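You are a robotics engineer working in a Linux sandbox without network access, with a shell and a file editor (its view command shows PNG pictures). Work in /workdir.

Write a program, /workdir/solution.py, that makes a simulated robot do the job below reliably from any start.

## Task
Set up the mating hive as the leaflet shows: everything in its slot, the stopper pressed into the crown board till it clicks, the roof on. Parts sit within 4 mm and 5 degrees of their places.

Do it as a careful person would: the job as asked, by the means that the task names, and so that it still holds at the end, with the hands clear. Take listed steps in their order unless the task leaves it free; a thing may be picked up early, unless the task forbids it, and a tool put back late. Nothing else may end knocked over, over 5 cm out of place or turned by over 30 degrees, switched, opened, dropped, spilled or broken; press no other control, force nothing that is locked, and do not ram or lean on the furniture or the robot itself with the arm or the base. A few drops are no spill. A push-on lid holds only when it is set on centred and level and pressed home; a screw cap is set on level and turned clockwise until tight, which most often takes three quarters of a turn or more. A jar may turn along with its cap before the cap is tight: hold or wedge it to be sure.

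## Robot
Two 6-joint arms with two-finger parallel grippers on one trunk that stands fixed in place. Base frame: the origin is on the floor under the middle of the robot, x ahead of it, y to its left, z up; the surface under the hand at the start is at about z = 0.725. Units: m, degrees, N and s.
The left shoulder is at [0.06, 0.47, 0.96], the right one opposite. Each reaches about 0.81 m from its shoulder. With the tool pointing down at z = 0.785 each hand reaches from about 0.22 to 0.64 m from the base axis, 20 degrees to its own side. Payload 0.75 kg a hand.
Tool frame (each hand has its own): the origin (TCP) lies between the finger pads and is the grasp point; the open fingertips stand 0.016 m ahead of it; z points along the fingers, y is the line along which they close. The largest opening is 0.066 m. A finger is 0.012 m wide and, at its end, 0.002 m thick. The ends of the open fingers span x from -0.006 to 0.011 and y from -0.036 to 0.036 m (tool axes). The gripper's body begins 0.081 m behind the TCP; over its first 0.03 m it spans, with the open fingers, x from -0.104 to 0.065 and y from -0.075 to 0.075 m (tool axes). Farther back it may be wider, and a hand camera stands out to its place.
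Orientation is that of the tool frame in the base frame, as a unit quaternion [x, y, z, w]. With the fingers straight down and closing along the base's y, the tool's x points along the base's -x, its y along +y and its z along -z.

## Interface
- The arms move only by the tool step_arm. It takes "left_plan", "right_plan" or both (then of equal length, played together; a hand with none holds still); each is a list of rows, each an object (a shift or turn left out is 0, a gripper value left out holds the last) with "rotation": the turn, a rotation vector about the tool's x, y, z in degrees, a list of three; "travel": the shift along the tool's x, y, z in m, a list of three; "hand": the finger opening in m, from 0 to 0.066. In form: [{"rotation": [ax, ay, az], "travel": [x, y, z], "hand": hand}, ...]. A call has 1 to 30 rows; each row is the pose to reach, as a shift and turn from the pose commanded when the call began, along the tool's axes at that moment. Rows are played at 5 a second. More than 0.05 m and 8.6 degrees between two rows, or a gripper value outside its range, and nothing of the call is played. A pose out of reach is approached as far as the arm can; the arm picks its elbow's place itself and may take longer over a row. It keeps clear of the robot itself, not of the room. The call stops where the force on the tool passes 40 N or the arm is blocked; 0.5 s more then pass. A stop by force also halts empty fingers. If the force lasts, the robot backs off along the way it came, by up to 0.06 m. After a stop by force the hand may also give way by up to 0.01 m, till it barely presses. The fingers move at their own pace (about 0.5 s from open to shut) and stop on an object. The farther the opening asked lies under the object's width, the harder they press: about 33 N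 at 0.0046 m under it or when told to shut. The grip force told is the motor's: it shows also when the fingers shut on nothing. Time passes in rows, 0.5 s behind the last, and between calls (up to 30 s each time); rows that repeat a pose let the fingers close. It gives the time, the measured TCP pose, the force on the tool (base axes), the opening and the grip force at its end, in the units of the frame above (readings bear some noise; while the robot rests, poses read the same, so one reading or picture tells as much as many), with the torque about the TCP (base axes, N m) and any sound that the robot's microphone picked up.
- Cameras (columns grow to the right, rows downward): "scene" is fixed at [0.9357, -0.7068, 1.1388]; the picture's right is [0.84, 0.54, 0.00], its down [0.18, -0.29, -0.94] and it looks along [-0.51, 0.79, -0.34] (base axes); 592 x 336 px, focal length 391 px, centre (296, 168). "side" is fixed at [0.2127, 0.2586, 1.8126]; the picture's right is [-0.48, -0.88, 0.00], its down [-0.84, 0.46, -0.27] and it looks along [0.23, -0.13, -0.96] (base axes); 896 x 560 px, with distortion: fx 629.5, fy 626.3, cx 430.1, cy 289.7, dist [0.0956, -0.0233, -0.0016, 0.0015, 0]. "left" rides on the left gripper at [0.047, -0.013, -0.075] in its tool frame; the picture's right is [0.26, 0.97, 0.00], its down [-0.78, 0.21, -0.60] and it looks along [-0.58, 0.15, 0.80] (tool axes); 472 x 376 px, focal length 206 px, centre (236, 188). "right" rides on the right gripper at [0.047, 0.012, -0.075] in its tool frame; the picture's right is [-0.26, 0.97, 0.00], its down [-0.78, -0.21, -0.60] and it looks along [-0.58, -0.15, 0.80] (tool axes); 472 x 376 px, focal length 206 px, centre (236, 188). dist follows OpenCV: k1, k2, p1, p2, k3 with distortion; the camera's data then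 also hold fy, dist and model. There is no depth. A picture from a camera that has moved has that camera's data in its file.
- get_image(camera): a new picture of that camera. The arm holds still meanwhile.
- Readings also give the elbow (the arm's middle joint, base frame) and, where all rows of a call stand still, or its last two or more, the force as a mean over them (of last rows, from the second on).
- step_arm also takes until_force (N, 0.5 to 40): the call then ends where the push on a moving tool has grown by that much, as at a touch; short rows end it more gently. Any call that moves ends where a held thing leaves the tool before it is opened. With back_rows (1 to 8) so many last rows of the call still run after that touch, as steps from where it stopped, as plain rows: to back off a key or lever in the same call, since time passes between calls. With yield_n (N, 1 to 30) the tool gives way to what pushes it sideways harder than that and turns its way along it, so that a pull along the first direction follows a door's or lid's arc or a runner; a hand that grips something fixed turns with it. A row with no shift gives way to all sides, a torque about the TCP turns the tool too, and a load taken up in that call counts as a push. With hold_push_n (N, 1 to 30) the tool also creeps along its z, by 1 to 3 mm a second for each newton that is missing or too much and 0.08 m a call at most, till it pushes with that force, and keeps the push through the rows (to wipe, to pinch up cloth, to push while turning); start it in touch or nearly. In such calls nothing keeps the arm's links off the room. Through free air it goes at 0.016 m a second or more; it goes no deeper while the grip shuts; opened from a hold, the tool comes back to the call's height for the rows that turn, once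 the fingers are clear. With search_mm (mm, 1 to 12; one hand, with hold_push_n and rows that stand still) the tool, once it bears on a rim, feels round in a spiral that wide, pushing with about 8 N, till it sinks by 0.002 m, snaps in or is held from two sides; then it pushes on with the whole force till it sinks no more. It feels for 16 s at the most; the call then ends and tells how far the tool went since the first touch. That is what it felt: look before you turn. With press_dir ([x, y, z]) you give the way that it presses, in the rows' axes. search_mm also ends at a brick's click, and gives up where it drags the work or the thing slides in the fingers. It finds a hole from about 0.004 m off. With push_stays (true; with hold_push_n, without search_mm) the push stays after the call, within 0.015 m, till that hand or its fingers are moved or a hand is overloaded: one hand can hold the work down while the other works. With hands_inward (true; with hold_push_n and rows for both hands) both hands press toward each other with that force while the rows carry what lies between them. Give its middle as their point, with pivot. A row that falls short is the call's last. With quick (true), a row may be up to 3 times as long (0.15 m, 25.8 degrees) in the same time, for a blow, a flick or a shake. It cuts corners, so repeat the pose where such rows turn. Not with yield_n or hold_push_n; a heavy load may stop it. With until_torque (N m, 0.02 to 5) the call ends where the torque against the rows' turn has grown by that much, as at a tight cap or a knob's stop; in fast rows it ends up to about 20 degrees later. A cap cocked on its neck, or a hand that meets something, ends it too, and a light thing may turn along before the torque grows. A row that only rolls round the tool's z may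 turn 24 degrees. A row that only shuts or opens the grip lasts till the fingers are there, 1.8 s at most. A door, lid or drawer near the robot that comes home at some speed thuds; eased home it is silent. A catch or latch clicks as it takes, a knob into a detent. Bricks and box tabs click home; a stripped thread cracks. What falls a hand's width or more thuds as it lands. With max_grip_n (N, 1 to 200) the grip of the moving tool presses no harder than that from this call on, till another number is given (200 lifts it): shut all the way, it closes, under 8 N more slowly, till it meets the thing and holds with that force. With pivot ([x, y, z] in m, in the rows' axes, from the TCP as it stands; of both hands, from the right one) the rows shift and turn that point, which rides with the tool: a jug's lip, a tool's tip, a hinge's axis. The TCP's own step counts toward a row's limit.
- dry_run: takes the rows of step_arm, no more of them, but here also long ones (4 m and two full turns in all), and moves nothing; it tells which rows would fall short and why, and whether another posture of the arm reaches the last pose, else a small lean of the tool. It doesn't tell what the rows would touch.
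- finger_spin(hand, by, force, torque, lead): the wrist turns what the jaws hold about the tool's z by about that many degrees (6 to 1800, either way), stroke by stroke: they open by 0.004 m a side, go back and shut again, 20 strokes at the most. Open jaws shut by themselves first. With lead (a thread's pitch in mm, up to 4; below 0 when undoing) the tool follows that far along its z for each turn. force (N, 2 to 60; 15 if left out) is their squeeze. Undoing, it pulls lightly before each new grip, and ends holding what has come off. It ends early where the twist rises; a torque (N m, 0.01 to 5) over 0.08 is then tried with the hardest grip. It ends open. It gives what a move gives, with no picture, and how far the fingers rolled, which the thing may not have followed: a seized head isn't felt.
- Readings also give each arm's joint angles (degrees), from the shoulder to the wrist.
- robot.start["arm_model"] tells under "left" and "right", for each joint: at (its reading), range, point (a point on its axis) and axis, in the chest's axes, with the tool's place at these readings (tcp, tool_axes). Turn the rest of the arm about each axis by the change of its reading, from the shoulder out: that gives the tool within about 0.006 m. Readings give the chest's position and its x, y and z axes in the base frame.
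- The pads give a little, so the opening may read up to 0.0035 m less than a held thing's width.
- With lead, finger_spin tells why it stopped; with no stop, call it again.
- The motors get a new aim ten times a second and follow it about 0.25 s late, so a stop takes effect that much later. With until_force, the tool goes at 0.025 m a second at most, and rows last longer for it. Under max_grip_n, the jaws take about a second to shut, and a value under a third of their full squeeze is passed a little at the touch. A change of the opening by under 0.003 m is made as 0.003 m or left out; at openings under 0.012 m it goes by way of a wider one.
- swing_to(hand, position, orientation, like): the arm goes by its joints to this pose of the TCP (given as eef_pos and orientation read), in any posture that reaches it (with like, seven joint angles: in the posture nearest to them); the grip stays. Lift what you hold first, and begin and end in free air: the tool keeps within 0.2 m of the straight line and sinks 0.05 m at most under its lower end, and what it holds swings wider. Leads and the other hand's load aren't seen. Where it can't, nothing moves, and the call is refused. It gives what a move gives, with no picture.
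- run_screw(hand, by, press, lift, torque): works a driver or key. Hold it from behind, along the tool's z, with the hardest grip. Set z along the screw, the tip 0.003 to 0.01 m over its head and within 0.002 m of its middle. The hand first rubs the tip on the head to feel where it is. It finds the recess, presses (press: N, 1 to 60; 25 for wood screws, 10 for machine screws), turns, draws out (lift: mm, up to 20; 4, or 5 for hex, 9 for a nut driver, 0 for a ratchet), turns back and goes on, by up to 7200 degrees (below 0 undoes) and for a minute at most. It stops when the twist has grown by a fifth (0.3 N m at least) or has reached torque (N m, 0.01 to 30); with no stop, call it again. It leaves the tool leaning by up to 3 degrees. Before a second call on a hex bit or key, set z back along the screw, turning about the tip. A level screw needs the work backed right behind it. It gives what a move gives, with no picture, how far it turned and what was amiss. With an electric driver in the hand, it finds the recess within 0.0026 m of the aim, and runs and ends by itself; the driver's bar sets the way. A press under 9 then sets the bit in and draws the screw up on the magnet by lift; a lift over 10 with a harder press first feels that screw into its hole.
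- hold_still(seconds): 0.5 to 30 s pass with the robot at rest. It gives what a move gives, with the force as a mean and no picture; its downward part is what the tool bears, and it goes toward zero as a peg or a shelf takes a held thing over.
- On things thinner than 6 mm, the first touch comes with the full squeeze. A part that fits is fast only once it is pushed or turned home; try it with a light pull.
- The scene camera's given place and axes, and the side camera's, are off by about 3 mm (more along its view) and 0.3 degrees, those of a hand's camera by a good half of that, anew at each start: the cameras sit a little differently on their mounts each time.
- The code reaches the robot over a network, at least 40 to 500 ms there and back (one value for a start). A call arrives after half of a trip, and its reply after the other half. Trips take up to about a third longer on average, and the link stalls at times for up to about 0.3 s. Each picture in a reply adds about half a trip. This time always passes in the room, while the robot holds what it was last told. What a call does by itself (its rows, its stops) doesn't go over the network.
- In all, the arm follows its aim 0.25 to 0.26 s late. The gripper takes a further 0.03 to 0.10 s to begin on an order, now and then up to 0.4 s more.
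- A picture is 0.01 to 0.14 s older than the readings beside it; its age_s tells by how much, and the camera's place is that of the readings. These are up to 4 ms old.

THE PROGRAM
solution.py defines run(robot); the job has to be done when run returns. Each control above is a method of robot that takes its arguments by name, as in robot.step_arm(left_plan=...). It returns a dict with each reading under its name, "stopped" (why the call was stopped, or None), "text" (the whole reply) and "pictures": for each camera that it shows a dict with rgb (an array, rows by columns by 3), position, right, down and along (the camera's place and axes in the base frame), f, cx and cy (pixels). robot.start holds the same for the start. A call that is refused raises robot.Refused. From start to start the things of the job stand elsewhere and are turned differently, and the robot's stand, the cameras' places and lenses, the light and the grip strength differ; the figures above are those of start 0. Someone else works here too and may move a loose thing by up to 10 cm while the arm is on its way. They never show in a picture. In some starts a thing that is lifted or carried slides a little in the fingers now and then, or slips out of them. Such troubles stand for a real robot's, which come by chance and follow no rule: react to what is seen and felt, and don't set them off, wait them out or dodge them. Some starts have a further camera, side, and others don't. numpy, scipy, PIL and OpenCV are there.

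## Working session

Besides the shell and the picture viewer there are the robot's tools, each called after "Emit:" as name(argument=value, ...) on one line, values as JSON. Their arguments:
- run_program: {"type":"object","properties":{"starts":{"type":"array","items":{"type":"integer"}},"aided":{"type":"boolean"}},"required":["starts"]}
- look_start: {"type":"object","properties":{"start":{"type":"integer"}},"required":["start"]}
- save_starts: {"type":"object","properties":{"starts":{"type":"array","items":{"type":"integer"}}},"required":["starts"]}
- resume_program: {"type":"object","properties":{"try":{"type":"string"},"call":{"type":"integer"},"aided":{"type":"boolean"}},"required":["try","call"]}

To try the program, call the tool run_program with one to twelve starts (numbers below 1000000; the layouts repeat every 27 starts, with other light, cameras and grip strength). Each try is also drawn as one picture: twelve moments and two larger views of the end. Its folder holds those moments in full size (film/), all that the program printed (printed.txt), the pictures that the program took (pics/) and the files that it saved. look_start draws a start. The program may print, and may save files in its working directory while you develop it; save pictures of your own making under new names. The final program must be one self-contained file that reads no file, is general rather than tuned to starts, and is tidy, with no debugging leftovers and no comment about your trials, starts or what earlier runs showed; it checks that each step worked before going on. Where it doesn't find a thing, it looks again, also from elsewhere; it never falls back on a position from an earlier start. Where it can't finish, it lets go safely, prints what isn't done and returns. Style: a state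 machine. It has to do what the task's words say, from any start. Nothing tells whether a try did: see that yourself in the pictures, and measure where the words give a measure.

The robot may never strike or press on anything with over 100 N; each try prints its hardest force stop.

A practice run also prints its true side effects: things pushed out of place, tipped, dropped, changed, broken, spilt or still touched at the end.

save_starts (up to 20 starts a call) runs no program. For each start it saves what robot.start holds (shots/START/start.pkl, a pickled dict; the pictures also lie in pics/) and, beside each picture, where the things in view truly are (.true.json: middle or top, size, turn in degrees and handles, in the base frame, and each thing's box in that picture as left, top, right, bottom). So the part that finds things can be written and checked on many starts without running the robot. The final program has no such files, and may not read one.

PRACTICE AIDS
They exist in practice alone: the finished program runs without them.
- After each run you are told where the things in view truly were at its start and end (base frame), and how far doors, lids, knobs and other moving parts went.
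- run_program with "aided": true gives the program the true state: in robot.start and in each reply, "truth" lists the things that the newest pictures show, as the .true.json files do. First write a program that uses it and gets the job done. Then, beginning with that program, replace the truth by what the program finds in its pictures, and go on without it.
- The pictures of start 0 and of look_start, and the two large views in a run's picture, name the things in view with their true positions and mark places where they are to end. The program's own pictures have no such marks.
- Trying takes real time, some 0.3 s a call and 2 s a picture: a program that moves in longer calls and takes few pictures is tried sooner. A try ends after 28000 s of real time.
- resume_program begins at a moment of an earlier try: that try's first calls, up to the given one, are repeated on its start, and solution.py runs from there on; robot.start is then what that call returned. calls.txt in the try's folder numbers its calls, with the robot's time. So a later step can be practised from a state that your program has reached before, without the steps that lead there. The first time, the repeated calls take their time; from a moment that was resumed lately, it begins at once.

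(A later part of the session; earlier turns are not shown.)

```bash
cd /workdir/dev; cut -c1-230 /workdir/runs/068_start3055/log.txt | head -120
```

```text
   3     4s spot crown board 1 True 0.59/159 [0.54 0.34 0.74] 0.4s board[-7. -8.  0.] y+0 t0/0
   5    12s match l board 0.61/186  0.1s board[-9. -9.  0.] y-1 t0/0
   5    12s spot mating hive 1 True 0.58/441 [0.38 0.04 0.78] 0.8s hive[-14.  -3.   0.] y-1 t0/0
   7    18s match l hive 0.63/343 board 0.63/121  0.3s hive[-13.  -5.   0.] y-0 t0/0 board[-10.  -6.   0.] y-1 t0/0
   7    18s spot hive roof 1 True 0.67/175 [0.31 0.35 0.76] 0.4s roof[-10.  -4.  -0.] y-0 t0/0
   9    24s match l hive 0.55/210 roof 0.57/170 board 0.64/109  0.3s hive[-12.  -5.   0.] y-0 t0/0 roof[-10.  -3.  -0.] y-0 t0/0
  11    29s match l hive 0.49/177 roof 0.45/91 board 0.60/156  0.3s hive[-12.  -5.   0.] y-0 t0/0 roof[-10.  -3.  -0.] y-0 t0/0
  15    39s match r hive 0.77/244 board 0.11/4  0.4s hive[-9. -8.  0.] y+4 t0/0 roof[-10.  -3.  -0.] y-0 t0/0
  15    39s spot frame holder 1 True 0.48/143 [ 0.46 -0.24  0.74] 3.0s holder[ 9. -4.  0.] y+4 t0/0
  17    47s match r hive 0.73/264 roof 0.33/10 holder 0.45/131 board 0.72/80 exclud 0.57/65 fr1 0.53/59 fr2 0.60/62 fr3 0.86/62 fr4 0.65/85  1.2s hive[-2. -3.  0.] y+2 t0/0 roof[-10.  -2.  -0.] y+1 t0/0
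  17    47s spot fondant feeder 1 True 0.70/94 [ 0.26 -0.14  0.77] 0.3s feeder[ 3. -6.  0.] y+2 t0/0
  19    53s match r hive 0.68/202 holder 0.50/134 feeder 0.70/47 exclud 0.54/42 fr1 0.53/23 fr2 0.50/11 fr3 0.54/51 fr4 0.79/49  0.9s hive[-1. -0.  0.] y+1 t0/0 roof[-9. -1. -0.] y+1 t0/0
  21    59s match r hive 0.62/133 roof 0.74/38 holder 0.46/92 board 0.71/53 feeder 0.72/17 exclud 0.49/49 fr1 0.74/77 fr2 0.55/80 fr3 0.50/84 fr4 0.47/86  1.3s hive[-2. -2.  0.] y+1 t0/0 roof[-7. -4. -0.] y+1 t0/0
  23    65s match r hive 0.59/147 roof 0.66/31 holder 0.50/57 board 0.66/73 exclud 0.57/23 fr1 0.79/87 fr2 0.55/90 fr3 0.51/94 fr4 0.55/49  1.1s hive[-1. -1.  0.] y+1 t0/0 roof[-5. -4. -0.] y+1 t0/0
  24    71s spot mating hive 10 True 0.57/791 [0.39 0.05 0.78] 5.2s hive[-2.  2.  0.] y+1 t0/0
  24    71s spot leaflet 10 True 0.57/374 [ 0.66 -0.03  0.86] 1.9s 
  24    71s spot slide holder 10 True 0.56/182 [ 0.28 -0.29  0.74] 1.7s holder[8. 2. 0.] y+1 t0/0
  24    71s spot stopper 10 True 0.71/78 [ 0.44 -0.42  0.74] 1.1s stoppe[10.  6.  0.] y+38 t0/0
  24    71s spot entrance slide 10 True 0.57/87 [ 0.24 -0.27  0.73] 7.0s slide[ 6. -0. -2.] y+1 t84/81
  26    94s match r hive 0.61/83 leafle 0.77/56 holder 0.61/169 feeder 0.60/52 holder 0.66/125 exclud 0.60/36 fr1 0.64/103 fr2 0.68/108 fr3 0.53/100 fr4 0.69/63  0.9s hive[-0.  5.  0.] y+1 t0/0 roof[-4. -0. -0.] y+2 t0/0
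  28    99s match r hive 0.55/69 leafle 0.52/4 holder 0.50/136 feeder 0.68/115 holder 0.61/110 stoppe 0.62/36 exclud 0.67/92 fr4 0.44/168  0.8s hive[0. 3. 0.] y+1 t0/0 roof[-4. -0. -0.] y+2 t0/0
  28    99s spot entrance slide 2 True 0.60/128 [ 0.24 -0.27  0.73] 5.9s slide[4. 0. 1.] y+1 t80/81
  28    99s ALL hive[-1.  3.  0.] y+1 t0/0 roof[-4. -0. -0.] y+2 t0/0 holder[4. 3. 0.] y+0 t0/0 board[-5.  6.  0.] y+1 t0/0 feeder[1. 2. 0.] y+1 t0/0 holder[5. 1. 0.] y+1 t0/0 slide[4. 0. 1.] y+1 t80/81 stoppe[7. 5. 0.] y+37 t0/0 
Sliding the hive within reach
  28    99s take left mating hive tilt 0 q [-57.  43.  71.   0.  65.  16.] w 14.0
  30   134s match l hive 0.63/513 fr1 0.68/120  0.4s hive[-2.  3.  0.] y+1 t0/0 fr1[1. 7. 1.] y+0 t0/0
  33   138s match l hive 0.54/405  0.2s hive[-2.  3.  0.] y+1 t0/0
  35   144s    lower True [0.4 0.6 0.2] miss 0.7 F [1.1, -2.1, 1.8]
  36   145s    width 13.7
  38   148s match l hive 0.43/233  0.2s hive[-1.  3. -0.] y+1 t0/0
  46   165s match l hive 0.62/811  0.3s hive[-2.  4.  0.] y+1 t0/0
Taking the entrance slide
  46   165s take right entrance slide tilt 16 q [ 38.  20. 139.  35.  28.  12.] w 56.0
  48   192s match r holder 0.65/178 feeder 0.68/108 holder 0.80/144 slide 0.54/129 exclud 0.59/88 fr4 0.67/120  0.7s holder[4. 4. 0.] y+0 t0/0 feeder[2. 3. 0.] y+1 t0/0
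  50   196s match r slide 0.51/155  0.1s slide[4. 1. 0.] y+1 t81/81
  54   204s    lower True [0.1 0.4 0.1] miss 0.5 F [-2.6, -0.6, 1.2]
  55   205s    width 55.0
  58   210s match r slide 0.73/133  0.1s slide[5. 2. 0.] y+1 t80/80
Laying it where it is easier to take
   [59] heard: thud | stopped in row 13 (right hand): the held thing left the tool; the commanded pose is now the measured one
Trouble: the right arm was stopped (stopped in row 13 (right hand): the held thing left the tool; the commanded pose is now the measured one)
  63   224s match r leafle 0.78/45 holder 0.50/161 stoppe 0.77/26 exclud 0.64/56 fr4 0.73/53  0.8s hive[-1.  4.  0.] y+1 t0/0 roof[-4. -0. -0.] y+2 t0/0
  65   228s match r leafle 0.85/31 holder 0.48/55 stoppe 0.62/41 exclud 0.55/52 fr2 0.57/13 fr3 0.50/41 fr4 0.89/95  0.6s hive[-2.  4.  0.] y+1 t0/0 roof[-4. -0. -0.] y+2 t0/0
  65   228s spot entrance slide 2 False  [ 0.49 -0.38  0.95] 2.7s 
  67   236s match r leafle 0.36/35 holder 0.45/111 stoppe 0.70/39 exclud 0.45/75 fr1 0.60/32 fr2 0.75/94 fr3 0.78/149 fr4 0.73/147  0.7s hive[-2.  4.  0.] y+1 t0/0 roof[-4. -0. -0.] y+2 t0/0
  67   236s spot entrance slide 3 False  [ 0.5  -0.38  0.95] 3.8s 
  70   249s match r hive 0.44/30 leafle 0.73/63 holder 0.62/167 board 0.04/1 feeder 0.55/35 holder 0.79/53 stoppe 0.74/43 exclud 0.49/31 fr1 0.53/19 fr2 0.68/40 fr3 0.69/78 fr4 0.53/80  1.2s hive[-3.  2.  0.] y+1 t0/0 roof[-4. -0.
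  70   249s spot entrance slide 4 False  [ 0.5  -0.38  0.95] 4.8s 
  72   259s match r leafle 0.85/37 holder 0.60/267 feeder 0.61/36 holder 0.75/50 stoppe 0.63/35 exclud 0.64/78 fr1 0.63/29 fr2 0.48/23 fr3 0.46/24 fr4 0.63/49  0.9s hive[-2.  2.  0.] y+1 t0/0 roof[-4. -0. -0.] y+2 t0/0
  72   259s spot entrance slide 5 False  [ 0.5  -0.38  0.95] 6.6s 
  74   271s match l hive 0.57/234 roof 0.47/44 leafle 0.35/180 board 0.58/164 fr1 0.61/23  0.7s hive[-1.  4.  0.] y+1 t0/0 roof[-4.  2. -0.] y+2 t0/0
  76   275s match l hive 0.61/360 roof 0.62/41 leafle 0.44/116 holder 0.42/16 board 0.60/173 feeder 0.00/5 exclud 0.46/14 fr1 0.59/56 fr2 0.60/56 fr3 0.68/59 fr4 0.46/60  1.2s hive[-2.  3.  0.] y+1 t0/0 roof[-7.  3. -0.] y+1 t0/0
  78   281s match l hive 0.52/222 roof 0.68/175 board 0.63/122  0.6s hive[-2.  3.  0.] y+1 t0/0 roof[-7.  3. -0.] y+1 t0/0
  80   286s match l hive 0.58/149 roof 0.59/159 leafle 0.43/90 holder 0.31/5 board 0.63/112 feeder 0.49/14 holder 0.32/5 exclud 0.44/19 fr1 0.51/30 fr2 0.57/23 fr3 0.55/23 fr4 0.25/18  1.2s hive[-2.  5.  0.] y+1 t0/0 roof[-7.  5. 
  82   292s match l hive 0.48/112 roof 0.50/107 leafle 0.68/66 holder 0.58/18 board 0.60/160 feeder 0.39/31 holder 0.54/12 fr1 0.64/49 fr2 0.57/33 fr3 0.58/30 LOST ['comb frame 4'] 2.0s hive[-1.  4.  0.] y+1 t0/0 roof[-5.  4. -0.]
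  86   308s match r hive 0.69/306 leafle 0.63/148 stoppe 0.68/40  0.3s hive[-3.  5.  0.] y+1 t0/0 roof[-6.  4. -0.] y+1 t0/0
  86   308s spot frame holder 1 True 0.49/186 [ 0.45 -0.23  0.74] 2.7s holder[-1.  7.  0.] y+0 t0/0
  88   314s match r hive 0.71/279 roof 0.65/18 leafle 0.65/145 holder 0.41/153 board 0.74/80 feeder 0.70/92 holder 0.58/7 exclud 0.57/53 fr1 0.59/63 fr2 0.72/42 fr3 0.88/113 fr4 0.73/83  1.1s hive[-2.  6.  0.] y+0 t0/0 roof[-6.  3
  90   320s match r hive 0.60/218 leafle 0.65/65 holder 0.52/110 feeder 0.70/45 holder 0.78/96 stoppe 0.69/24 exclud 0.65/34 fr1 0.58/22 fr2 0.67/10 fr3 0.51/40 fr4 0.80/49  0.9s hive[-2.  6.  0.] y+1 t0/0 roof[-6.  3. -0.] y+1 t0
  92   326s match r hive 0.63/107 roof 0.76/37 leafle 0.60/85 holder 0.51/88 board 0.70/60 feeder 0.68/18 holder 0.74/51 stoppe 0.76/20 exclud 0.37/28 fr1 0.74/74 fr2 0.54/78 fr3 0.49/81 fr4 0.46/80  1.2s hive[-1.  3.  0.] y+1 t0/
  94   331s match r hive 0.54/175 roof 0.57/33 leafle 0.88/69 holder 0.52/58 board 0.69/64 stoppe 0.75/21 exclud 0.59/24 fr1 0.81/85 fr2 0.62/88 fr3 0.48/97 fr4 0.60/47  1.1s hive[-1.  3.  0.] y+1 t0/0 roof[-6.  2. -0.] y+2 t0/0
  95   337s spot entrance slide 10 False  [ 0.5  -0.38  0.95] 8.3s 
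  97   350s match r leafle 0.44/26 holder 0.50/100 stoppe 0.73/34 exclud 0.53/66 fr1 0.61/18 fr2 0.73/99 fr3 0.77/162 fr4 0.81/152  0.5s hive[-1.  3.  0.] y+1 t0/0 roof[-6.  2. -0.] y+2 t0/0
  99   356s match r leafle 0.45/3 holder 0.50/157 holder 0.77/94 stoppe 0.65/33 exclud 0.57/90 fr3 0.45/5 fr4 0.72/88  0.4s hive[-0.  4.  0.] y+1 t0/0 roof[-5.  3. -0.] y+2 t0/0
  99   356s spot entrance slide 2 False  [ 0.5  -0.38  0.95] 2.6s 
 101   364s match r holder 0.45/89 holder 0.77/14 stoppe 0.67/37 exclud 0.59/70 fr4 0.80/17  0.4s hive[-1.  3.  0.] y+1 t0/0 roof[-5.  2. -0.] y+2 t0/0
 101   364s spot entrance slide 3 False  [ 0.5  -0.38  0.95] 3.4s 
 103   373s match r leafle 0.38/19 holder 0.60/119 stoppe 0.61/46 exclud 0.61/59 fr2 0.61/51 fr3 0.56/84 fr4 0.87/62  0.5s hive[-0.  3.  0.] y+1 t0/0 roof[-5.  2. -0.] y+2 t0/0
 103   373s spot entrance slide 4 False  [ 0.5  -0.38  0.95] 4.0s 
 105   384s match r hive 0.59/85 roof 0.24/12 leafle 0.60/69 holder 0.62/93 board 0.70/23 feeder 0.60/60 stoppe 0.74/42 exclud 0.49/47 fr1 0.62/46 fr2 0.50/63 fr3 0.83/84 fr4 0.58/46  1.2s hive[-3. -0.  0.] y+1 t0/0 roof[-7. -3. -
 105   384s spot entrance slide 5 False  [ 0.5  -0.38  0.95] 5.1s 
 107   396s match l hive 0.57/456 leafle 0.79/62 holder 0.45/16 feeder 0.56/69 holder 0.68/48 exclud 0.43/7 fr2 0.40/6 fr3 0.51/14 fr4 0.44/20  0.9s hive[-2.  1.  0.] y+1 t0/0 roof[-6. -3. -0.] y+2 t0/0
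 109   402s match l hive 0.65/103 leafle 0.31/200 holder 0.66/46 board 0.56/28 fr1 0.66/74 fr2 0.21/5  0.7s hive[1. 0. 0.] y+0 t0/0 roof[-5. -3. -0.] y+2 t0/0
 112   411s match l board 0.61/215  0.3s hive[ 1. -1.  0.] y+1 t0/0 roof[-5. -3. -0.] y+2 t0/0
 114   415s match l roof 0.58/82 board 0.57/125  0.4s hive[ 1. -1.  0.] y+1 t0/0 roof[-7.  4. -0.] y+1 t0/0
 117   426s match r hive 0.73/563 roof 0.66/88 leafle 0.91/96 holder 0.52/30 feeder 0.75/176 fr1 0.76/14  0.8s hive[-2.  4.  0.] y+1 t0/0 roof[-7.  2. -0.] y+1 t0/0
 119   432s match r hive 0.70/106 leafle 0.77/198 holder 0.42/3 board 0.32/14 fr1 0.73/6  0.7s hive[0. 2. 0.] y-0 t0/0 roof[-7.  3. -0.] y+1 t0/0
 122   440s match r leafle 0.79/26 stoppe 0.35/8  0.3s hive[0. 1. 0.] y+0 t0/0 roof[-7.  3. -0.] y+1 t0/0
 124   445s match r stoppe 0.60/39  0.3s hive[0. 1. 0.] y+0 t0/0 roof[-7.  3. -0.] y+1 t0/0
 125   450s spot entrance slide 8 False  [ 0.5  -0.38  0.95] 9.5s 
 127   463s match r leafle 0.86/28 holder 0.51/55 stoppe 0.64/45 exclud 0.61/66 fr1 0.67/14 fr2 0.75/90 fr3 0.77/130 fr4 0.83/136  0.8s hive[1. 1. 0.] y+0 t0/0 roof[-7.  3. -0.] y+1 t0/0
 129   468s match r hive 0.30/3 leafle 0.77/16 holder 0.54/161 stoppe 0.66/35 exclud 0.57/51 fr1 0.74/120 fr2 0.78/117 fr3 0.83/121 fr4 0.83/117  1.0s hive[-0.  1.  0.] y-1 t0/0 roof[-7.  3. -0.] y+1 t0/0
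 129   468s spot entrance slide 2 False  [ 0.5  -0.38  0.95] 3.7s 
 131   477s match r leafle 0.94/58 holder 0.59/52 stoppe 0.61/41 exclud 0.59/48 fr3 0.55/3 fr4 0.75/37  0.7s hive[-0.  1.  0.] y-1 t0/0 roof[-7.  3. -0.] y+1 t0/0
 131   477s spot entrance slide 3 False  [ 0.5  -0.38  0.95] 5.5s 
 133   488s match r hive 0.63/72 leafle 0.61/50 holder 0.67/129 board 0.69/35 stoppe 0.75/45 exclud 0.42/57 fr1 0.82/105 fr2 0.85/116 fr3 0.80/128 fr4 0.86/66  1.5s hive[-1.  0.  0.] y+1 t0/0 roof[-7.  3. -0.] y+1 t0/0
 133   488s spot entrance slide 4 False  [ 0.5  -0.38  0.95] 6.8s 
 136   505s match r hive 0.78/18 leafle 0.84/58 holder 0.63/192 board 0.49/15 feeder 0.44/35 holder 0.78/47 stoppe 0.69/42 exclud 0.50/59 fr1 0.77/55 fr2 0.70/48 fr3 0.53/59 fr4 0.52/98  1.3s hive[-1.  0.  0.] y+2 t0/0 roof[-7.  3
 136   505s spot entrance slide 5 False  [ 0.5  -0.38  0.95] 7.2s 
Trouble: not found: entrance slide
 138   518s match r leafle 0.88/23 holder 0.56/253 holder 0.77/51 stoppe 0.71/35 exclud 0.69/68 fr1 0.78/79 fr2 0.83/85 fr3 0.64/43 fr4 0.70/70  1.1s hive[-1. -0.  0.] y+2 t0/0 roof[-7.  3. -0.] y+1 t0/0
 140   523s match r hive 0.45/46 roof 0.32/9 leafle 0.62/41 holder 0.61/148 feeder 0.62/37 holder 0.81/30 stoppe 0.72/47 exclud 0.45/34 fr1 0.62/37 fr2 0.58/78 fr3 0.71/95 fr4 0.74/50  1.7s hive[-1.  1.  0.] y+1 t0/0 roof[-7. -4. 
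 140   523s spot entrance slide 2 False  [ 0.5  -0.38  0.95] 3.7s 
 142   532s match r hive 0.59/106 leafle 0.67/25 holder 0.43/89 feeder 0.72/91 holder 0.83/76 stoppe 0.79/27 exclud 0.55/82 fr1 0.86/61 fr2 0.81/86 fr3 0.75/122 fr4 0.70/135  1.4s hive[-4.  2.  0.] y+1 t0/0 roof[-7. -4. -0.] y+4 t
 142   532s spot entrance slide 3 False  [ 0.5  -0.38  0.95] 5.3s 
 144   543s match r leafle 0.94/68 holder 0.52/61 feeder 0.75/19 holder 0.77/134 stoppe 0.70/32 exclud 0.63/84 fr1 0.67/58 fr2 0.81/60 fr3 0.72/51 fr4 0.49/177  1.1s hive[-5.  2.  0.] y+1 t0/0 roof[-7. -4. -0.] y+4 t0/0
 144   543s spot entrance slide 4 False  [ 0.5  -0.38  0.95] 6.4s 
 146   557s match r leafle 0.40/97 holder 0.41/113 holder 0.54/21 stoppe 0.69/44 exclud 0.51/45 fr1 0.64/28 fr2 0.74/37 fr3 0.75/47 fr4 0.68/55  1.0s hive[-5.  2.  0.] y+1 t0/0 roof[-7. -4. -0.] y+4 t0/0
 146   557s spot entrance slide 5 False  [ 0.5  -0.38  0.95] 7.2s 
 148   570s match l hive 0.53/235 roof 0.43/41 leafle 0.43/180 board 0.58/169 fr1 0.68/30  1.2s hive[-6.  8.  0.] y+2 t0/0 roof[-12.   3.  -0.] y+2 t0/0
 150   574s match l hive 0.59/361 roof 0.63/40 leafle 0.42/120 holder 0.36/16 board 0.60/171 exclud 0.47/14 fr1 0.55/55 fr2 0.56/57 fr3 0.69/56 fr4 0.47/59  1.5s hive[-4.  2.  0.] y+1 t0/0 roof[-11.   1.  -0.] y+1 t0/0
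 152   581s match l hive 0.51/225 roof 0.67/176 board 0.63/122  0.7s hive[-4.  4.  0.] y+1 t0/0 roof[-11.   3.  -0.] y+1 t0/0
 154   586s match l hive 0.58/149 roof 0.59/160 leafle 0.47/84 holder 0.29/5 board 0.64/110 feeder 0.51/15 holder 0.35/5 exclud 0.43/23 fr1 0.54/30 fr2 0.57/22 fr3 0.55/22 fr4 0.26/19  1.6s hive[-4.  5.  0.] y+1 t0/0 roof[-9.  5. 
 156   592s match l hive 0.47/111 roof 0.49/105 leafle 0.68/66 holder 0.58/17 board 0.60/160 feeder 0.38/32 holder 0.54/13 fr1 0.68/50 fr2 0.59/31 fr3 0.58/30 LOST ['comb frame 4'] 3.0s hive[-3.  4.  0.] y+1 t0/0 roof[-7.  4. -0.]
 159   605s match r hive 0.68/293 leafle 0.65/143 stoppe 0.70/41  0.4s hive[-5.  6.  0.] y+1 t0/0 roof[-8.  5. -0.] y+1 t0/0
 159   605s spot frame holder 1 True 0.44/134 [ 0.45 -0.23  0.74] 3.1s holder[-1.  7.  0.] y+1 t0/0
 161   612s match r hive 0.69/279 roof 0.68/18 leafle 0.66/142 holder 0.54/185 board 0.73/80 feeder 0.70/92 holder 0.59/8 exclud 0.61/60 fr1 0.62/39 fr2 0.69/40 fr3 0.89/130 fr4 0.72/72  1.4s hive[-3.  5.  0.] y+1 t0/0 roof[-8.  4
 163   618s match r hive 0.56/214 leafle 0.66/62 holder 0.52/130 feeder 0.69/47 holder 0.79/95 stoppe 0.60/24 exclud 0.64/30 fr1 0.55/22 fr2 0.68/9 fr3 0.50/47 fr4 0.79/44  0.9s hive[-3.  6.  0.] y+1 t0/0 roof[-8.  3. -0.] y+1 t0/
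 165   624s match r hive 0.61/105 roof 0.75/36 leafle 0.58/88 holder 0.48/90 board 0.70/61 feeder 0.68/17 holder 0.76/49 stoppe 0.71/21 exclud 0.36/30 fr1 0.72/74 fr2 0.51/79 fr3 0.51/82 fr4 0.49/81  1.5s hive[-2.  4.  0.] y+1 t0/
 167   630s match r hive 0.55/177 roof 0.57/34 leafle 0.87/69 holder 0.51/59 board 0.68/65 stoppe 0.69/20 exclud 0.60/26 fr1 0.79/86 fr2 0.58/87 fr3 0.46/96 fr4 0.58/48  1.4s hive[-2.  3.  0.] y+1 t0/0 roof[-8.  2. -0.] y+2 t0/0
 168   636s spot entrance slide 10 False  [ 0.5  -0.38  0.95] 10.3s 
 170   652s match r leafle 0.91/52 holder 0.48/100 stoppe 0.77/30 exclud 0.50/56 fr1 0.72/39 fr2 0.76/63 fr3 0.77/81 fr4 0.77/90  0.6s hive[-2.  3.  0.] y+1 t0/0 roof[-9.  2. -0.] y+2 t0/0
 172   657s match r leafle 0.79/20 holder 0.51/156 holder 0.80/75 stoppe 0.66/34 exclud 0.58/69 fr3 0.61/11 fr4 0.76/64  0.6s hive[-3.  3.  0.] y+1 t0/0 roof[-8.  2. -0.] y+2 t0/0
 172   657s spot entrance slide 2 False  [ 0.5  -0.38  0.95] 2.4s 
 174   664s match r leafle 0.92/49 holder 0.42/73 stoppe 0.64/35 exclud 0.64/63 fr3 0.78/27 fr4 0.73/63  0.4s hive[-2.  3.  0.] y+1 t0/0 roof[-8.  2. -0.] y+2 t0/0
 174   664s spot entrance slide 3 False  [ 0.5  -0.38  0.95] 3.4s 
 176   673s match r leafle 0.88/93 holder 0.41/66 holder 0.40/15 stoppe 0.63/47 exclud 0.52/103 fr1 0.79/77 fr2 0.64/80 fr3 0.64/42 fr4 0.85/49  0.7s hive[-2.  3.  0.] y+1 t0/0 roof[-8.  2. -0.] y+2 t0/0
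 176   673s spot entrance slide 4 False  [ 0.5  -0.38  0.95] 4.2s 
 178   683s match r hive 0.67/15 leafle 0.38/104 holder 0.67/110 board 0.71/27 feeder 0.70/14 holder 0.84/174 stoppe 0.75/46 exclud 0.47/33 fr1 0.57/38 fr2 0.60/48 fr3 0.79/57 fr4 0.59/28  0.9s hive[-3.  2.  0.] y+2 t0/0 roof[-8. 
 178   683s spot entrance slide 5 False  [ 0.5  -0.39  0.95] 5.2s 
```

View /workdir/runs/068_start3055/film.png

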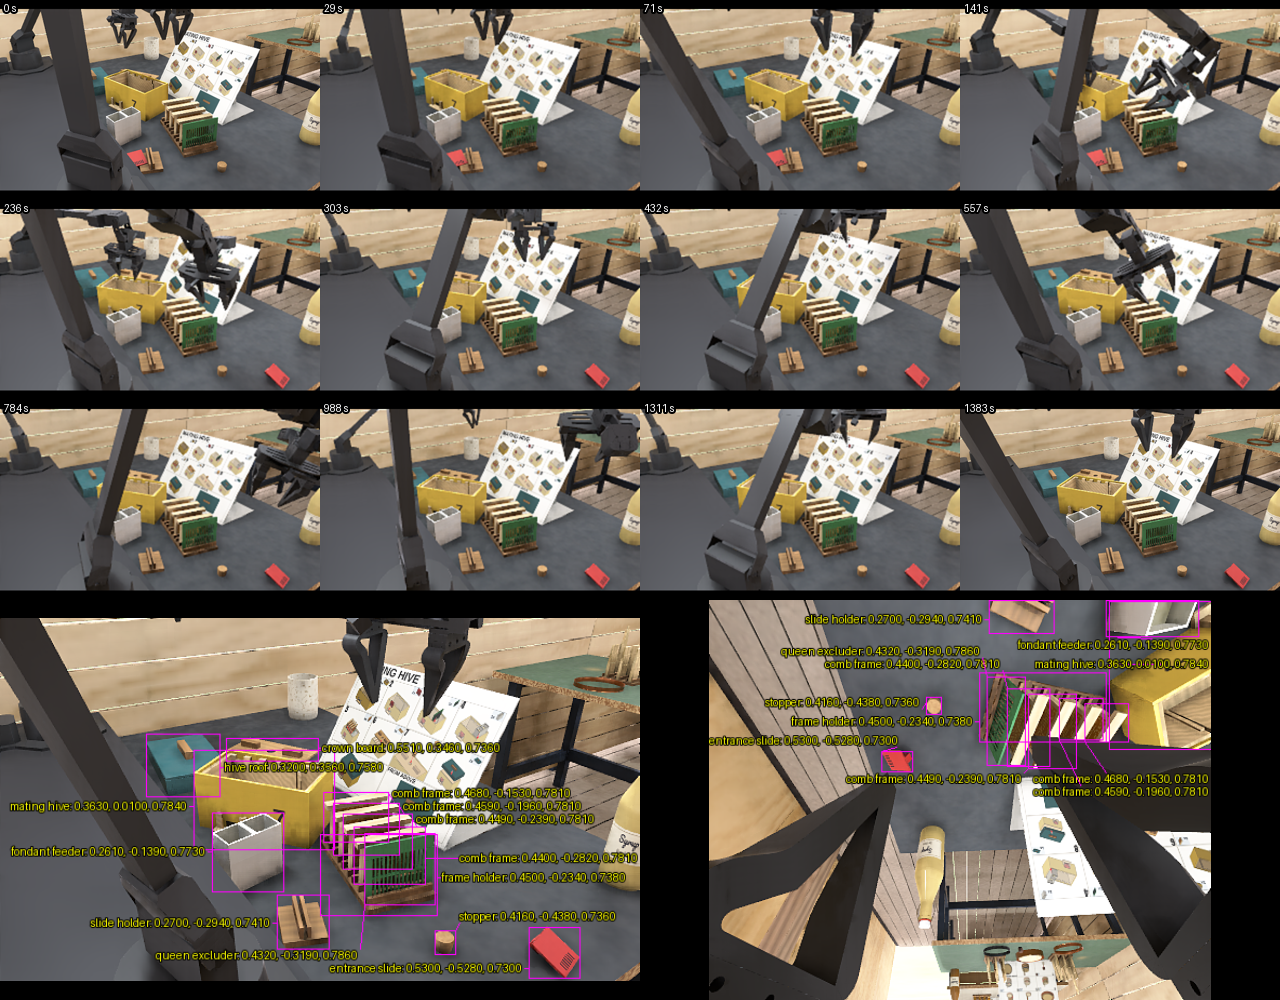

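```bash
cd /workdir/dev; cat src/d_search.py; grep -n "ground\|FIELD" src/*.py | grep -v d_search
```

```text
# ------------------------------------------------------------------ searching by colour

FIELD = np.array([(0.16, -0.58), (0.72, 0.58)])


def table_look(picture):
    """The features of the bare table in this picture."""
    x, y = np.meshgrid(np.linspace(0.25, 0.65, 50), np.linspace(-0.55, 0.55, 120))
    points = np.c_[x.ravel(), y.ravel(), np.full(x.size, TABLE)]
    uv = picture.project(points)
    seen = sample(picture.features, uv[None])[0][picture.shows(uv)]
    seen = seen[np.all(np.abs(seen - TABLE_LOOK) < (0.42, 0.17, 0.2), 1)]
    return np.median(seen, 0) if len(seen) > 100 else TABLE_LOOK


def palette(picture):
    """Four looks of each material in this picture's light, from dull to bright, where its colours may burn out."""
    up, side = np.moveaxis(LOOKS + table_look(picture) - TABLE_LOOK, 1, 0)
    bright, red, blue = np.moveaxis([side, (side + up) / 2, up, up + (0.12, 0, 0)], 2, 0)
    logs = np.stack([bright + red / 4, bright - red / 4, bright + 0.6 * blue], -1) / 0.6
    return features(np.minimum(np.exp(logs) - 12, 255))


def likeness(seen, looks, shade=1.0):
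    """For each pixel, from 0 to 1, how much it is like one of the looks. Being darker counts by the share shade."""
    best = 0
    for look in looks:
        strength = np.linalg.norm(look[..., 1:] - TABLE_LOOK[1:], axis=-1, keepdims=True)
        off = (seen - look) / np.float32((0.2, 0.06, 0.07) + strength * (0, 0.12, 0.15))
        off[..., 0] *= np.where(off[..., 0] < 0, shade, 1)
        best = np.maximum(best, 1 / (1 + (off * off).sum(-1) / 4) ** 3)
    return best


def look_alike(shape, materials):
    """Whether a shape shows any colour much like one of the materials. The leaflet shows them all."""
    return shape is LEAFLET or any(np.linalg.norm(LOOKS[a, 0, 1:] - LOOKS[b, 0, 1:]) < 0.45 for a in shape.materials for b in materials)


def scattered(places, scores, count, crowd):
    """The indices of the best places, but of no more than a crowd close together."""
    out = []
    for k in np.argsort(-scores)[:50 * count]:
        if len(out) < count and (np.linalg.norm(places[out] - places[k], axis=1) < 0.06).sum() < crowd:
            out.append(k)
    return out


class Hunt:
    """Finds poses at which the outline of a convex body is filled with its colours, and no more."""
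    WAYS = np.array([(math.cos(a), math.sin(a)) for a in np.arange(0.2, 2 * math.pi, math.pi / 6)], np.float32)

    def __init__(self, pictures, hull, materials, others, rng):
        self.hull, self.rng, self.views = hull, rng, []
        self.middle = (hull.min(0) + hull.max(0)) / 2
        for picture in pictures:
            covered, mistakable = picture.hidden.copy(), picture.hidden.copy()
            for other in others:
                for mask in (covered, mistakable)[:1 + look_alike(other.shape, materials)]:
                    picture.cover(apply(other.world, other.shape.hull)[None], 1, mask)
            looks = palette(picture)[:3]
            like = likeness(picture.features, looks[:, list(materials)].reshape(-1, 3))
            like = like / (like + likeness(picture.features, looks[:1, MATERIAL["table"]]) + 0.08) * (mistakable == 0)
            shown = (covered == 0) | (like > 0.4)
            self.views.append((picture, np.pad((like - 0.4) * shown, 1), np.pad(shown, 1)))

    def score(self, poses):
        return self.measure(poses)[0]

    def fill(self, T):
        """How much the part of the body that shows, at a pose, has its colours."""
        _, inside, showing = self.measure(T[None])
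        return (0.4 * showing + inside)[0] / (showing[0] + 0.1)

    def measure(self, poses):
        total = np.zeros((3, len(poses)))
        for picture, like, shown in self.views:
            middle = apply(poses, self.middle[None])[:, 0]
            ahead = (middle - picture.camera.world[:3, 3]) @ picture.camera.world[:3, 2] > 0.08
            i = np.flatnonzero(ahead & (np.abs(picture.project(middle) - picture.size / 2) < picture.size * 0.6).all(1))
            uv = picture.project(apply(poses[i], self.hull)).astype(np.float32)
            rim = np.take_along_axis(uv, (uv @ self.WAYS.T).argmax(1)[..., None], 1)
            rim = np.concatenate([rim, (rim + np.roll(rim, 1, 1)) / 2, (rim + 3 * np.roll(rim, 1, 1)) / 4], 1)
            centre = rim.mean(1, keepdims=True)
            out = rim - centre
            band = unit(out) * (2 + 0.06 * np.linalg.norm(out, axis=2, keepdims=True))
            rings = np.stack([centre + out * 0.45, rim - band, rim + 1.3 * band])
            u, v = np.moveaxis(np.clip(rings + 1.5, 0, picture.size + 1).astype(int), -1, 0)
            colour = like[v, u].mean(2)
            inside, showing = (0.4, 0.6) @ colour[:2], (0.4, 0.6) @ shown[v[:2], u[:2]].mean(2)
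            total[:, i] += inside - 0.8 * colour[2] * showing, inside, showing
        return total

    def stand(self, places, turns):
        """Poses with the middle over x, y and the lowest corner at z."""
        poses = np.tile(EYE, (len(places), 1, 1))
        poses[:, :3, :3] = turns
        poses[:, :3, 3] = places - np.c_[(turns @ self.middle)[:, :2], (turns[:, 2] @ self.hull.T).min(1)]
        return poses

    def field(self):
        """Where the body's middle may be; that of a large one also somewhat beyond the arms' reach."""
        return FIELD + [(0, 0), (np.ptp(self.hull, axis=0).max() / 6, 0)]

    def best(self, rests, tumbled=False, count=4, draws=7000):
        """The likeliest poses, resting on the table in one of the given ways or lying anyhow."""
        rng = self.rng
        places = np.c_[rng.uniform(*self.field(), (draws, 2)), np.full(draws, TABLE)]
        turns = Rotation.from_rotvec(rng.uniform(-math.pi, math.pi, (draws, 1)) * (0, 0, 1)).as_matrix()
        turns = turns @ np.array(rests)[rng.integers(len(rests), size=draws), :3, :3]
        return self.climb(places, turns, tumbled, count)

    def fallen(self, T, draws=30000):
        """The likeliest poses after a fall from the given one, on top of whatever was below."""
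        rng, middle = self.rng, apply(T, self.middle)
        heights = TABLE + rng.random(draws) * np.clip(middle[2] - TABLE, 0, 0.14)
        places = np.c_[middle[:2] + rng.normal(size=(draws, 2)) * 0.045, heights]
        turns = Rotation.from_rotvec(rng.normal(size=(draws, 3)) * rng.choice((0.1, 0.4, 1.5), (draws, 1))).as_matrix()
        return self.climb(places, turns @ T[:3, :3], True, 3)

    def climb(self, places, turns, tumbled, count):
        rng = self.rng
        keep = scattered(places, self.score(self.stand(places, turns)), 40, 10)
        places, turns = places[keep], turns[keep]
        free = np.array([1, 1, tumbled, tumbled, tumbled, 1])
        for k, size in enumerate((1, 1, 0.5, 0.5, 0.25, 0.12) + (0.7, 0.5, 0.35, 0.25, 0.25, 0.12) * 2 * tumbled):
            steps = rng.normal(size=(len(places), 30, 6)) * free * size * (0.014, 0.014, 0.008, 0.4, 0.4, 0.4)
            steps[:, 0] = 0
            near = (places[:, None] + steps[..., :3]).reshape(-1, 3)
            near = np.clip(near, *np.c_[self.field(), (TABLE, np.inf)])
            turned = Rotation.from_rotvec(steps[..., 3:].reshape(-1, 3)).as_matrix() @ np.repeat(turns, 30, 0)
            scores = self.score(self.stand(near, turned)).reshape(-1, 30)
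            keep = scores.argmax(1) + 30 * np.arange(len(places))
            keep = keep[np.argsort(-scores.max(1))[:max(70 - 6 * k, 14)]]
            places, turns, scores = near[keep], turned[keep], scores.flat[keep]
        poses, out = self.stand(places, turns), []
        for k in np.argsort(-scores):
            if scores[k] > max(0.15, 0.45 * scores.max()) and not any(self.same(poses[k], poses[i]) for i in out):
                out.append(k)
        return list(poses[out][scattered(places[out], scores[out], count, 2)])

    def same(self, A, B):
        apart = np.linalg.norm(apply(A, self.hull)[:, None] - apply(B, self.hull), axis=2)
        return apart.min(1).mean() < 0.008 + 0.06 * np.ptp(self.hull, axis=0).max()


class Rummage(Hunt):
    """Finds poses of a thing that may lie on or in others: its faces explain the pictures better than these do."""

    def __init__(self, pictures, shape, others, ground, rng):
        self.hull, self.middle, self.rng, self.views = shape.hull, shape.middle, rng, []
        self.solid, self.room = shape.solid, sum((other.boxes() for other in others), TABLE_TOP)
        materials = sorted(shape.materials)
        self.points, self.normals, stuff = shape.skin()
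        self.layer = np.searchsorted(materials, stuff)
        for picture in pictures:
            seen, looks = cv2.resize(picture.features, picture.size // 2, interpolation=cv2.INTER_AREA), palette(picture)
            rows, columns = np.indices(seen.shape[:2])
            seen = np.stack([seen, cv2.GaussianBlur(seen, (0, 0), 1.5)])
            eye, R = picture.camera.world[:3, 3], picture.camera.world[:3, :3]
            rays = unit(np.c_[(np.c_[columns.ravel(), rows.ravel()] * 2 + 0.5 - picture.centre) / picture.f, np.ones(rows.size)]) @ R.T
            depth, expected, _ = (x.reshape(*rows.shape, *x.shape[1:]) for x in cast(others, eye, rays))
            foot = (eye + rays * (TABLE - eye[2]) / np.minimum(rays[:, 2:], -MM))[:, :2].reshape(*rows.shape, 2)
            unknown = np.isinf(depth) & ((foot < ground[0] - 0.04) | (foot > ground[1] + 0.04)).any(2) | (expected == MATERIAL["paper"])
            like = np.array([likeness(seen, looks[:, m], 0.7).max(0) for m in materials])
            odds = np.log((0.75 * like + 0.2 * like.max(0) + 0.05) / (likeness(seen, looks[:, expected], 0.5).max(0) + 0.05)) / 3
            odds = np.where(unknown, np.minimum(odds, (like - 0.7) / 3), odds)
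            depth[picture.hidden[::2, ::2] > 0] = 0
            self.views.append((picture, np.pad(odds, ((0, 0), (1, 1), (1, 1))), np.pad(depth, 1)))

    def score(self, poses):
        """Less for floating, and for reaching into other things."""
        gaps = self.solid.gaps(poses, self.room, 0.015) if len(poses) < 5000 else 0
        return self.measure(poses)[0] - 12 * len(self.views) * np.maximum(np.abs(gaps) - 0.003, 0)

    def fill(self, T):
        odds, showing = self.measure(T[None])
        return 0.4 + odds[0] / (showing[0] + 0.1)

    def measure(self, poses):
        some = slice(None, 40 if len(poses) > 5000 else 160)
        points, normals, layer = np.float32(self.points[some]), np.float32(self.normals[some]), self.layer[some]
        total = np.zeros((2, len(poses)))
        for picture, odds, depth in self.views:
            local = np.float32(inv(picture.camera.world) @ poses)
            at = apply(local, points)
            far = np.sqrt((at * at).sum(2))
            facing = np.maximum(-(at * (normals @ np.swapaxes(local[:, :3, :3], 1, 2))).sum(2) / far, 0)
            uv = at[..., :2] / np.maximum(at[..., 2:], MM) * np.float32(picture.f / 2) + np.float32(picture.centre / 2 + 1.25)
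            u, v = np.moveaxis(np.clip(uv, 0, picture.size // 2 + 1).astype(int), -1, 0)
            showing = 4 * facing * (far < depth[v, u] + 0.004)
            total += (showing * odds[layer, v, u]).mean(1), showing.mean(1)
        return total
src/g_plan.py:41:        self.searching, self.ground = True, FIELD
src/g_plan.py:272:        return np.all((corners > self.ground[0] - overhang) & (corners < self.ground[1] + overhang), (1, 2))
src/h_job.py:135:            hunt = Rummage(pictures, thing.shape, others, self.planner.ground, self.rng)
src/h_job.py:213:                thing.tumbles |= len(pictures) > 1 and thing in self.parts and self.planner.ground is not FIELD
src/h_job.py:373:            if not all(t.known for t in (self.things if self.planner.ground is FIELD else (self.hive, *self.parts))):
src/h_job.py:383:        if self.planner.ground is FIELD:
src/h_job.py:385:            self.planner.ground = np.array([corners.min(0), corners.max(0)])
```

```bash
cd /workdir/dev; cat rum.py; ls cases | head -50; cat pp.py; cat dt.sh; cat drop.py | head -60
```

```text
from dev import *
def load_case(path):
    d,k,P=pickle.load(open(path,'rb'))
    class R:
        start=read_first('028_start7'); n=0; clock=0; truth=[]
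        class Refused(Exception): pass
    job=Dev(R()); job.load(d); pics=[]
    for data,a,read,hidden,truth in P:
        S=Sight(job.arms[a]); S.read=read; p=Picture(data,S); p.hidden=hidden; p.truth=truth; pics.append(p)
    thing=job.things[k]; c=[u for p in pics for u in p.truth or () if thing.name.startswith(u['name'])]
    c=[u for u in c if all(np.linalg.norm(u['centre']-t.centre())>0.017 for t in job.known() if t.shape is thing.shape and t is not thing)]
    R.truth=c
    return job,thing,pics,c[0] if c else None
026_start27_0019_slide.pkl
026_start28_0019_slide.pkl
026_start29_0019_slide.pkl
026_start30_0019_slide.pkl
026_start31_0019_slide.pkl
026_start32_0019_slide.pkl
026_start33_0019_slide.pkl
026_start34_0019_slide.pkl
026_start35_0019_slide.pkl
026_start36_0019_slide.pkl
026_start37_0019_slide.pkl
026_start38_0019_slide.pkl
027_start39_0019_slide.pkl
027_start40_0019_slide.pkl
027_start41_0019_slide.pkl
027_start42_0019_slide.pkl
027_start43_0019_slide.pkl
027_start44_0019_slide.pkl
027_start45_0019_slide.pkl
027_start46_0019_slide.pkl
034_start7_0497_stoppe.pkl
035_start7_0275_fr2.pkl
035_start7_0277_fr2.pkl
035_start7_0279_fr2.pkl
035_start7_0302_fr2.pkl
040_0217_fr1.pkl
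040_0219_fr1.pkl
040_0221_fr1.pkl
040_0223_fr1.pkl
from dev import *
from world import topmap
def job_at(run,n):
    r=Replay.__new__(Replay); r.start=read_first(run); r.n=n; r.clock=0; r.truth={}
    j=Dev(r); j.load(f'/workdir/runs/{run}/st/{n:04d}.pkl'); return j
#!/bin/bash
# dt.sh RUN CALL 'make args'
echo "import sys; sys.path.insert(0,'/workdir/dev')
import dev, drop
from dev import *
drop.make($3)
def run(robot): dev.run(robot,('$1',$2))" > /workdir/solution.py
"""Practice: lets the held part fall at a chosen place, then lets the job recover it."""
import dev
from dev import *
def make(where,tilt=35,axis=(0,1,0),spin=0,times=1):
    class X(Dev):
        drops=0; first=None
        def choose(s):
            if s.first and s.first.placed: return None
            return super().choose()
        def seat(s):
            arm,part=s.arm,s.part; s.first=s.first or part
            if s.drops>=times: return super().seat()
            s.drops+=1; W=part.world
            at=where(s) if callable(where) else np.array(where)
            Rs=[rz(a)@pose(R=W[:3,:3])@turn(axis,k*tilt) for a in ([spin] if spin else range(0,360,20)) for k in(1,-1)]
            for R in Rs: R[:3,3]=at-apply(R,part.shape.middle)
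            for R in sorted(Rs,key=lambda R:-leeway(arm.shoulder,R@inv(part.T))):
                if s.go(arm,R@inv(part.T),must=False): break
            arm.grip(WIDE); s.photo(arm); arm.glide(shift(z=40)@arm.T); arm.grip(0); part.T=inv(arm.T)@R
            s.say('DROPPED',[(u['centre'],u['yaw'],u['tilt']) for u in s.robot.truth if part.name.startswith(u['name']) and np.linalg.norm(u['centre']-at)<.2])
            raise Trouble('dropped')
    dev.Dev=X
def storm(seed,names,places=(0,.5,1,1),stop=False):
    """Drops each named part once, somewhere on its way."""
    rng=np.random.default_rng(seed); B=dev.Dev
    class X(B):
        done=set(); origin={}
        def pick(s):
            s.origin.setdefault(s.part,s.part.centre()); return super().pick()
        def choose(s):
            if stop and all(p.placed for p in s.parts if short(p) in names): return None
            return super().choose()
        def seat(s):
            arm,part=s.arm,s.part
            if part in s.done or short(part) not in names: return super().seat()
            s.done.add(part); G=s.site(part)@part.stops[0]@s.goal; room=s.planner.room(part)
            for _ in range(40):
                f=rng.choice(places); at=s.origin[part]*(1-f)+f*apply(G,part.shape.middle)+rng.normal(size=3)*.025
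                R=turn(rng.normal(size=3),rng.uniform(10,40))@pose(R=(G if f>.7 else part.world)[:3,:3]); at[2]=TABLE; R[:3,3]=at-apply(R,part.shape.middle)
                while (part.shape.solid.moved(R)+gripper(WIDE).moved(R@inv(part.T))).gaps(EYE,room)[0]<.035 and R[2,3]<1.2: R[2,3]+=.005
                R[2,3]+=rng.uniform(0,.03)
                if leeway(arm.shoulder,R@inv(part.T))>5 and s.go(arm,R@inv(part.T),must=False): break
            arm.grip(WIDE); s.photo(arm); arm.glide(arm.T@shift(z=-40)); arm.grip(0); part.T=inv(arm.T)@R; s.photo(arm)
            s.say('DROPPED',part.name,f,at,[(u['centre'],u['yaw'],u['tilt']) for u in s.robot.truth if part.name.startswith(u['name']) and all(np.linalg.norm(u['centre']-t.centre())>.017 for t in s.parts if t.shape is part.shape and t is not part)])
            raise Trouble('dropped')
    dev.Dev=X
def slips(seed,names):
    """Lets each named part slip once while it is lowered into the hive."""
    rng=np.random.default_rng(seed+os.getpid()); B=dev.Dev
    class X(B):
        done=set(); count={}
        def lower(s,arm,T,points,*a):
            part=arm.load
            if part is None or part in s.done or short(part) not in names or points is FINGERTIPS: return super().lower(arm,T,points,*a)
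            s.count.setdefault(part,int(rng.integers(len(part.stops)-1)))
            if s.count[part]>0: s.count[part]-=1; return super().lower(arm,T,points,*a)
            s.done.add(part); f=rng.uniform(0,.8); arm.glide(arm.T@step_pose(step_between(arm.T,T)*f),pace=.008); W=part.world
            arm.grip(min(arm.width+.008,WIDE)); arm.glide(arm.T@shift(z=-35)); arm.grip(0); part.T=inv(arm.T)@W; s.photo(arm)
            s.say('SLIPPED',part.name,'%.0f'%((inv(s.hive.world)@W-s.goal)[2,3]*1000),[(u['centre'],u['yaw'],u['tilt']) for u in s.robot.truth if part.name.startswith(u['name']) and all(np.linalg.norm(u['centre']-t.centre())>.017 for t in s.parts if t.shape is part.shape and t is not part)])
            raise Trouble('dropped')
```

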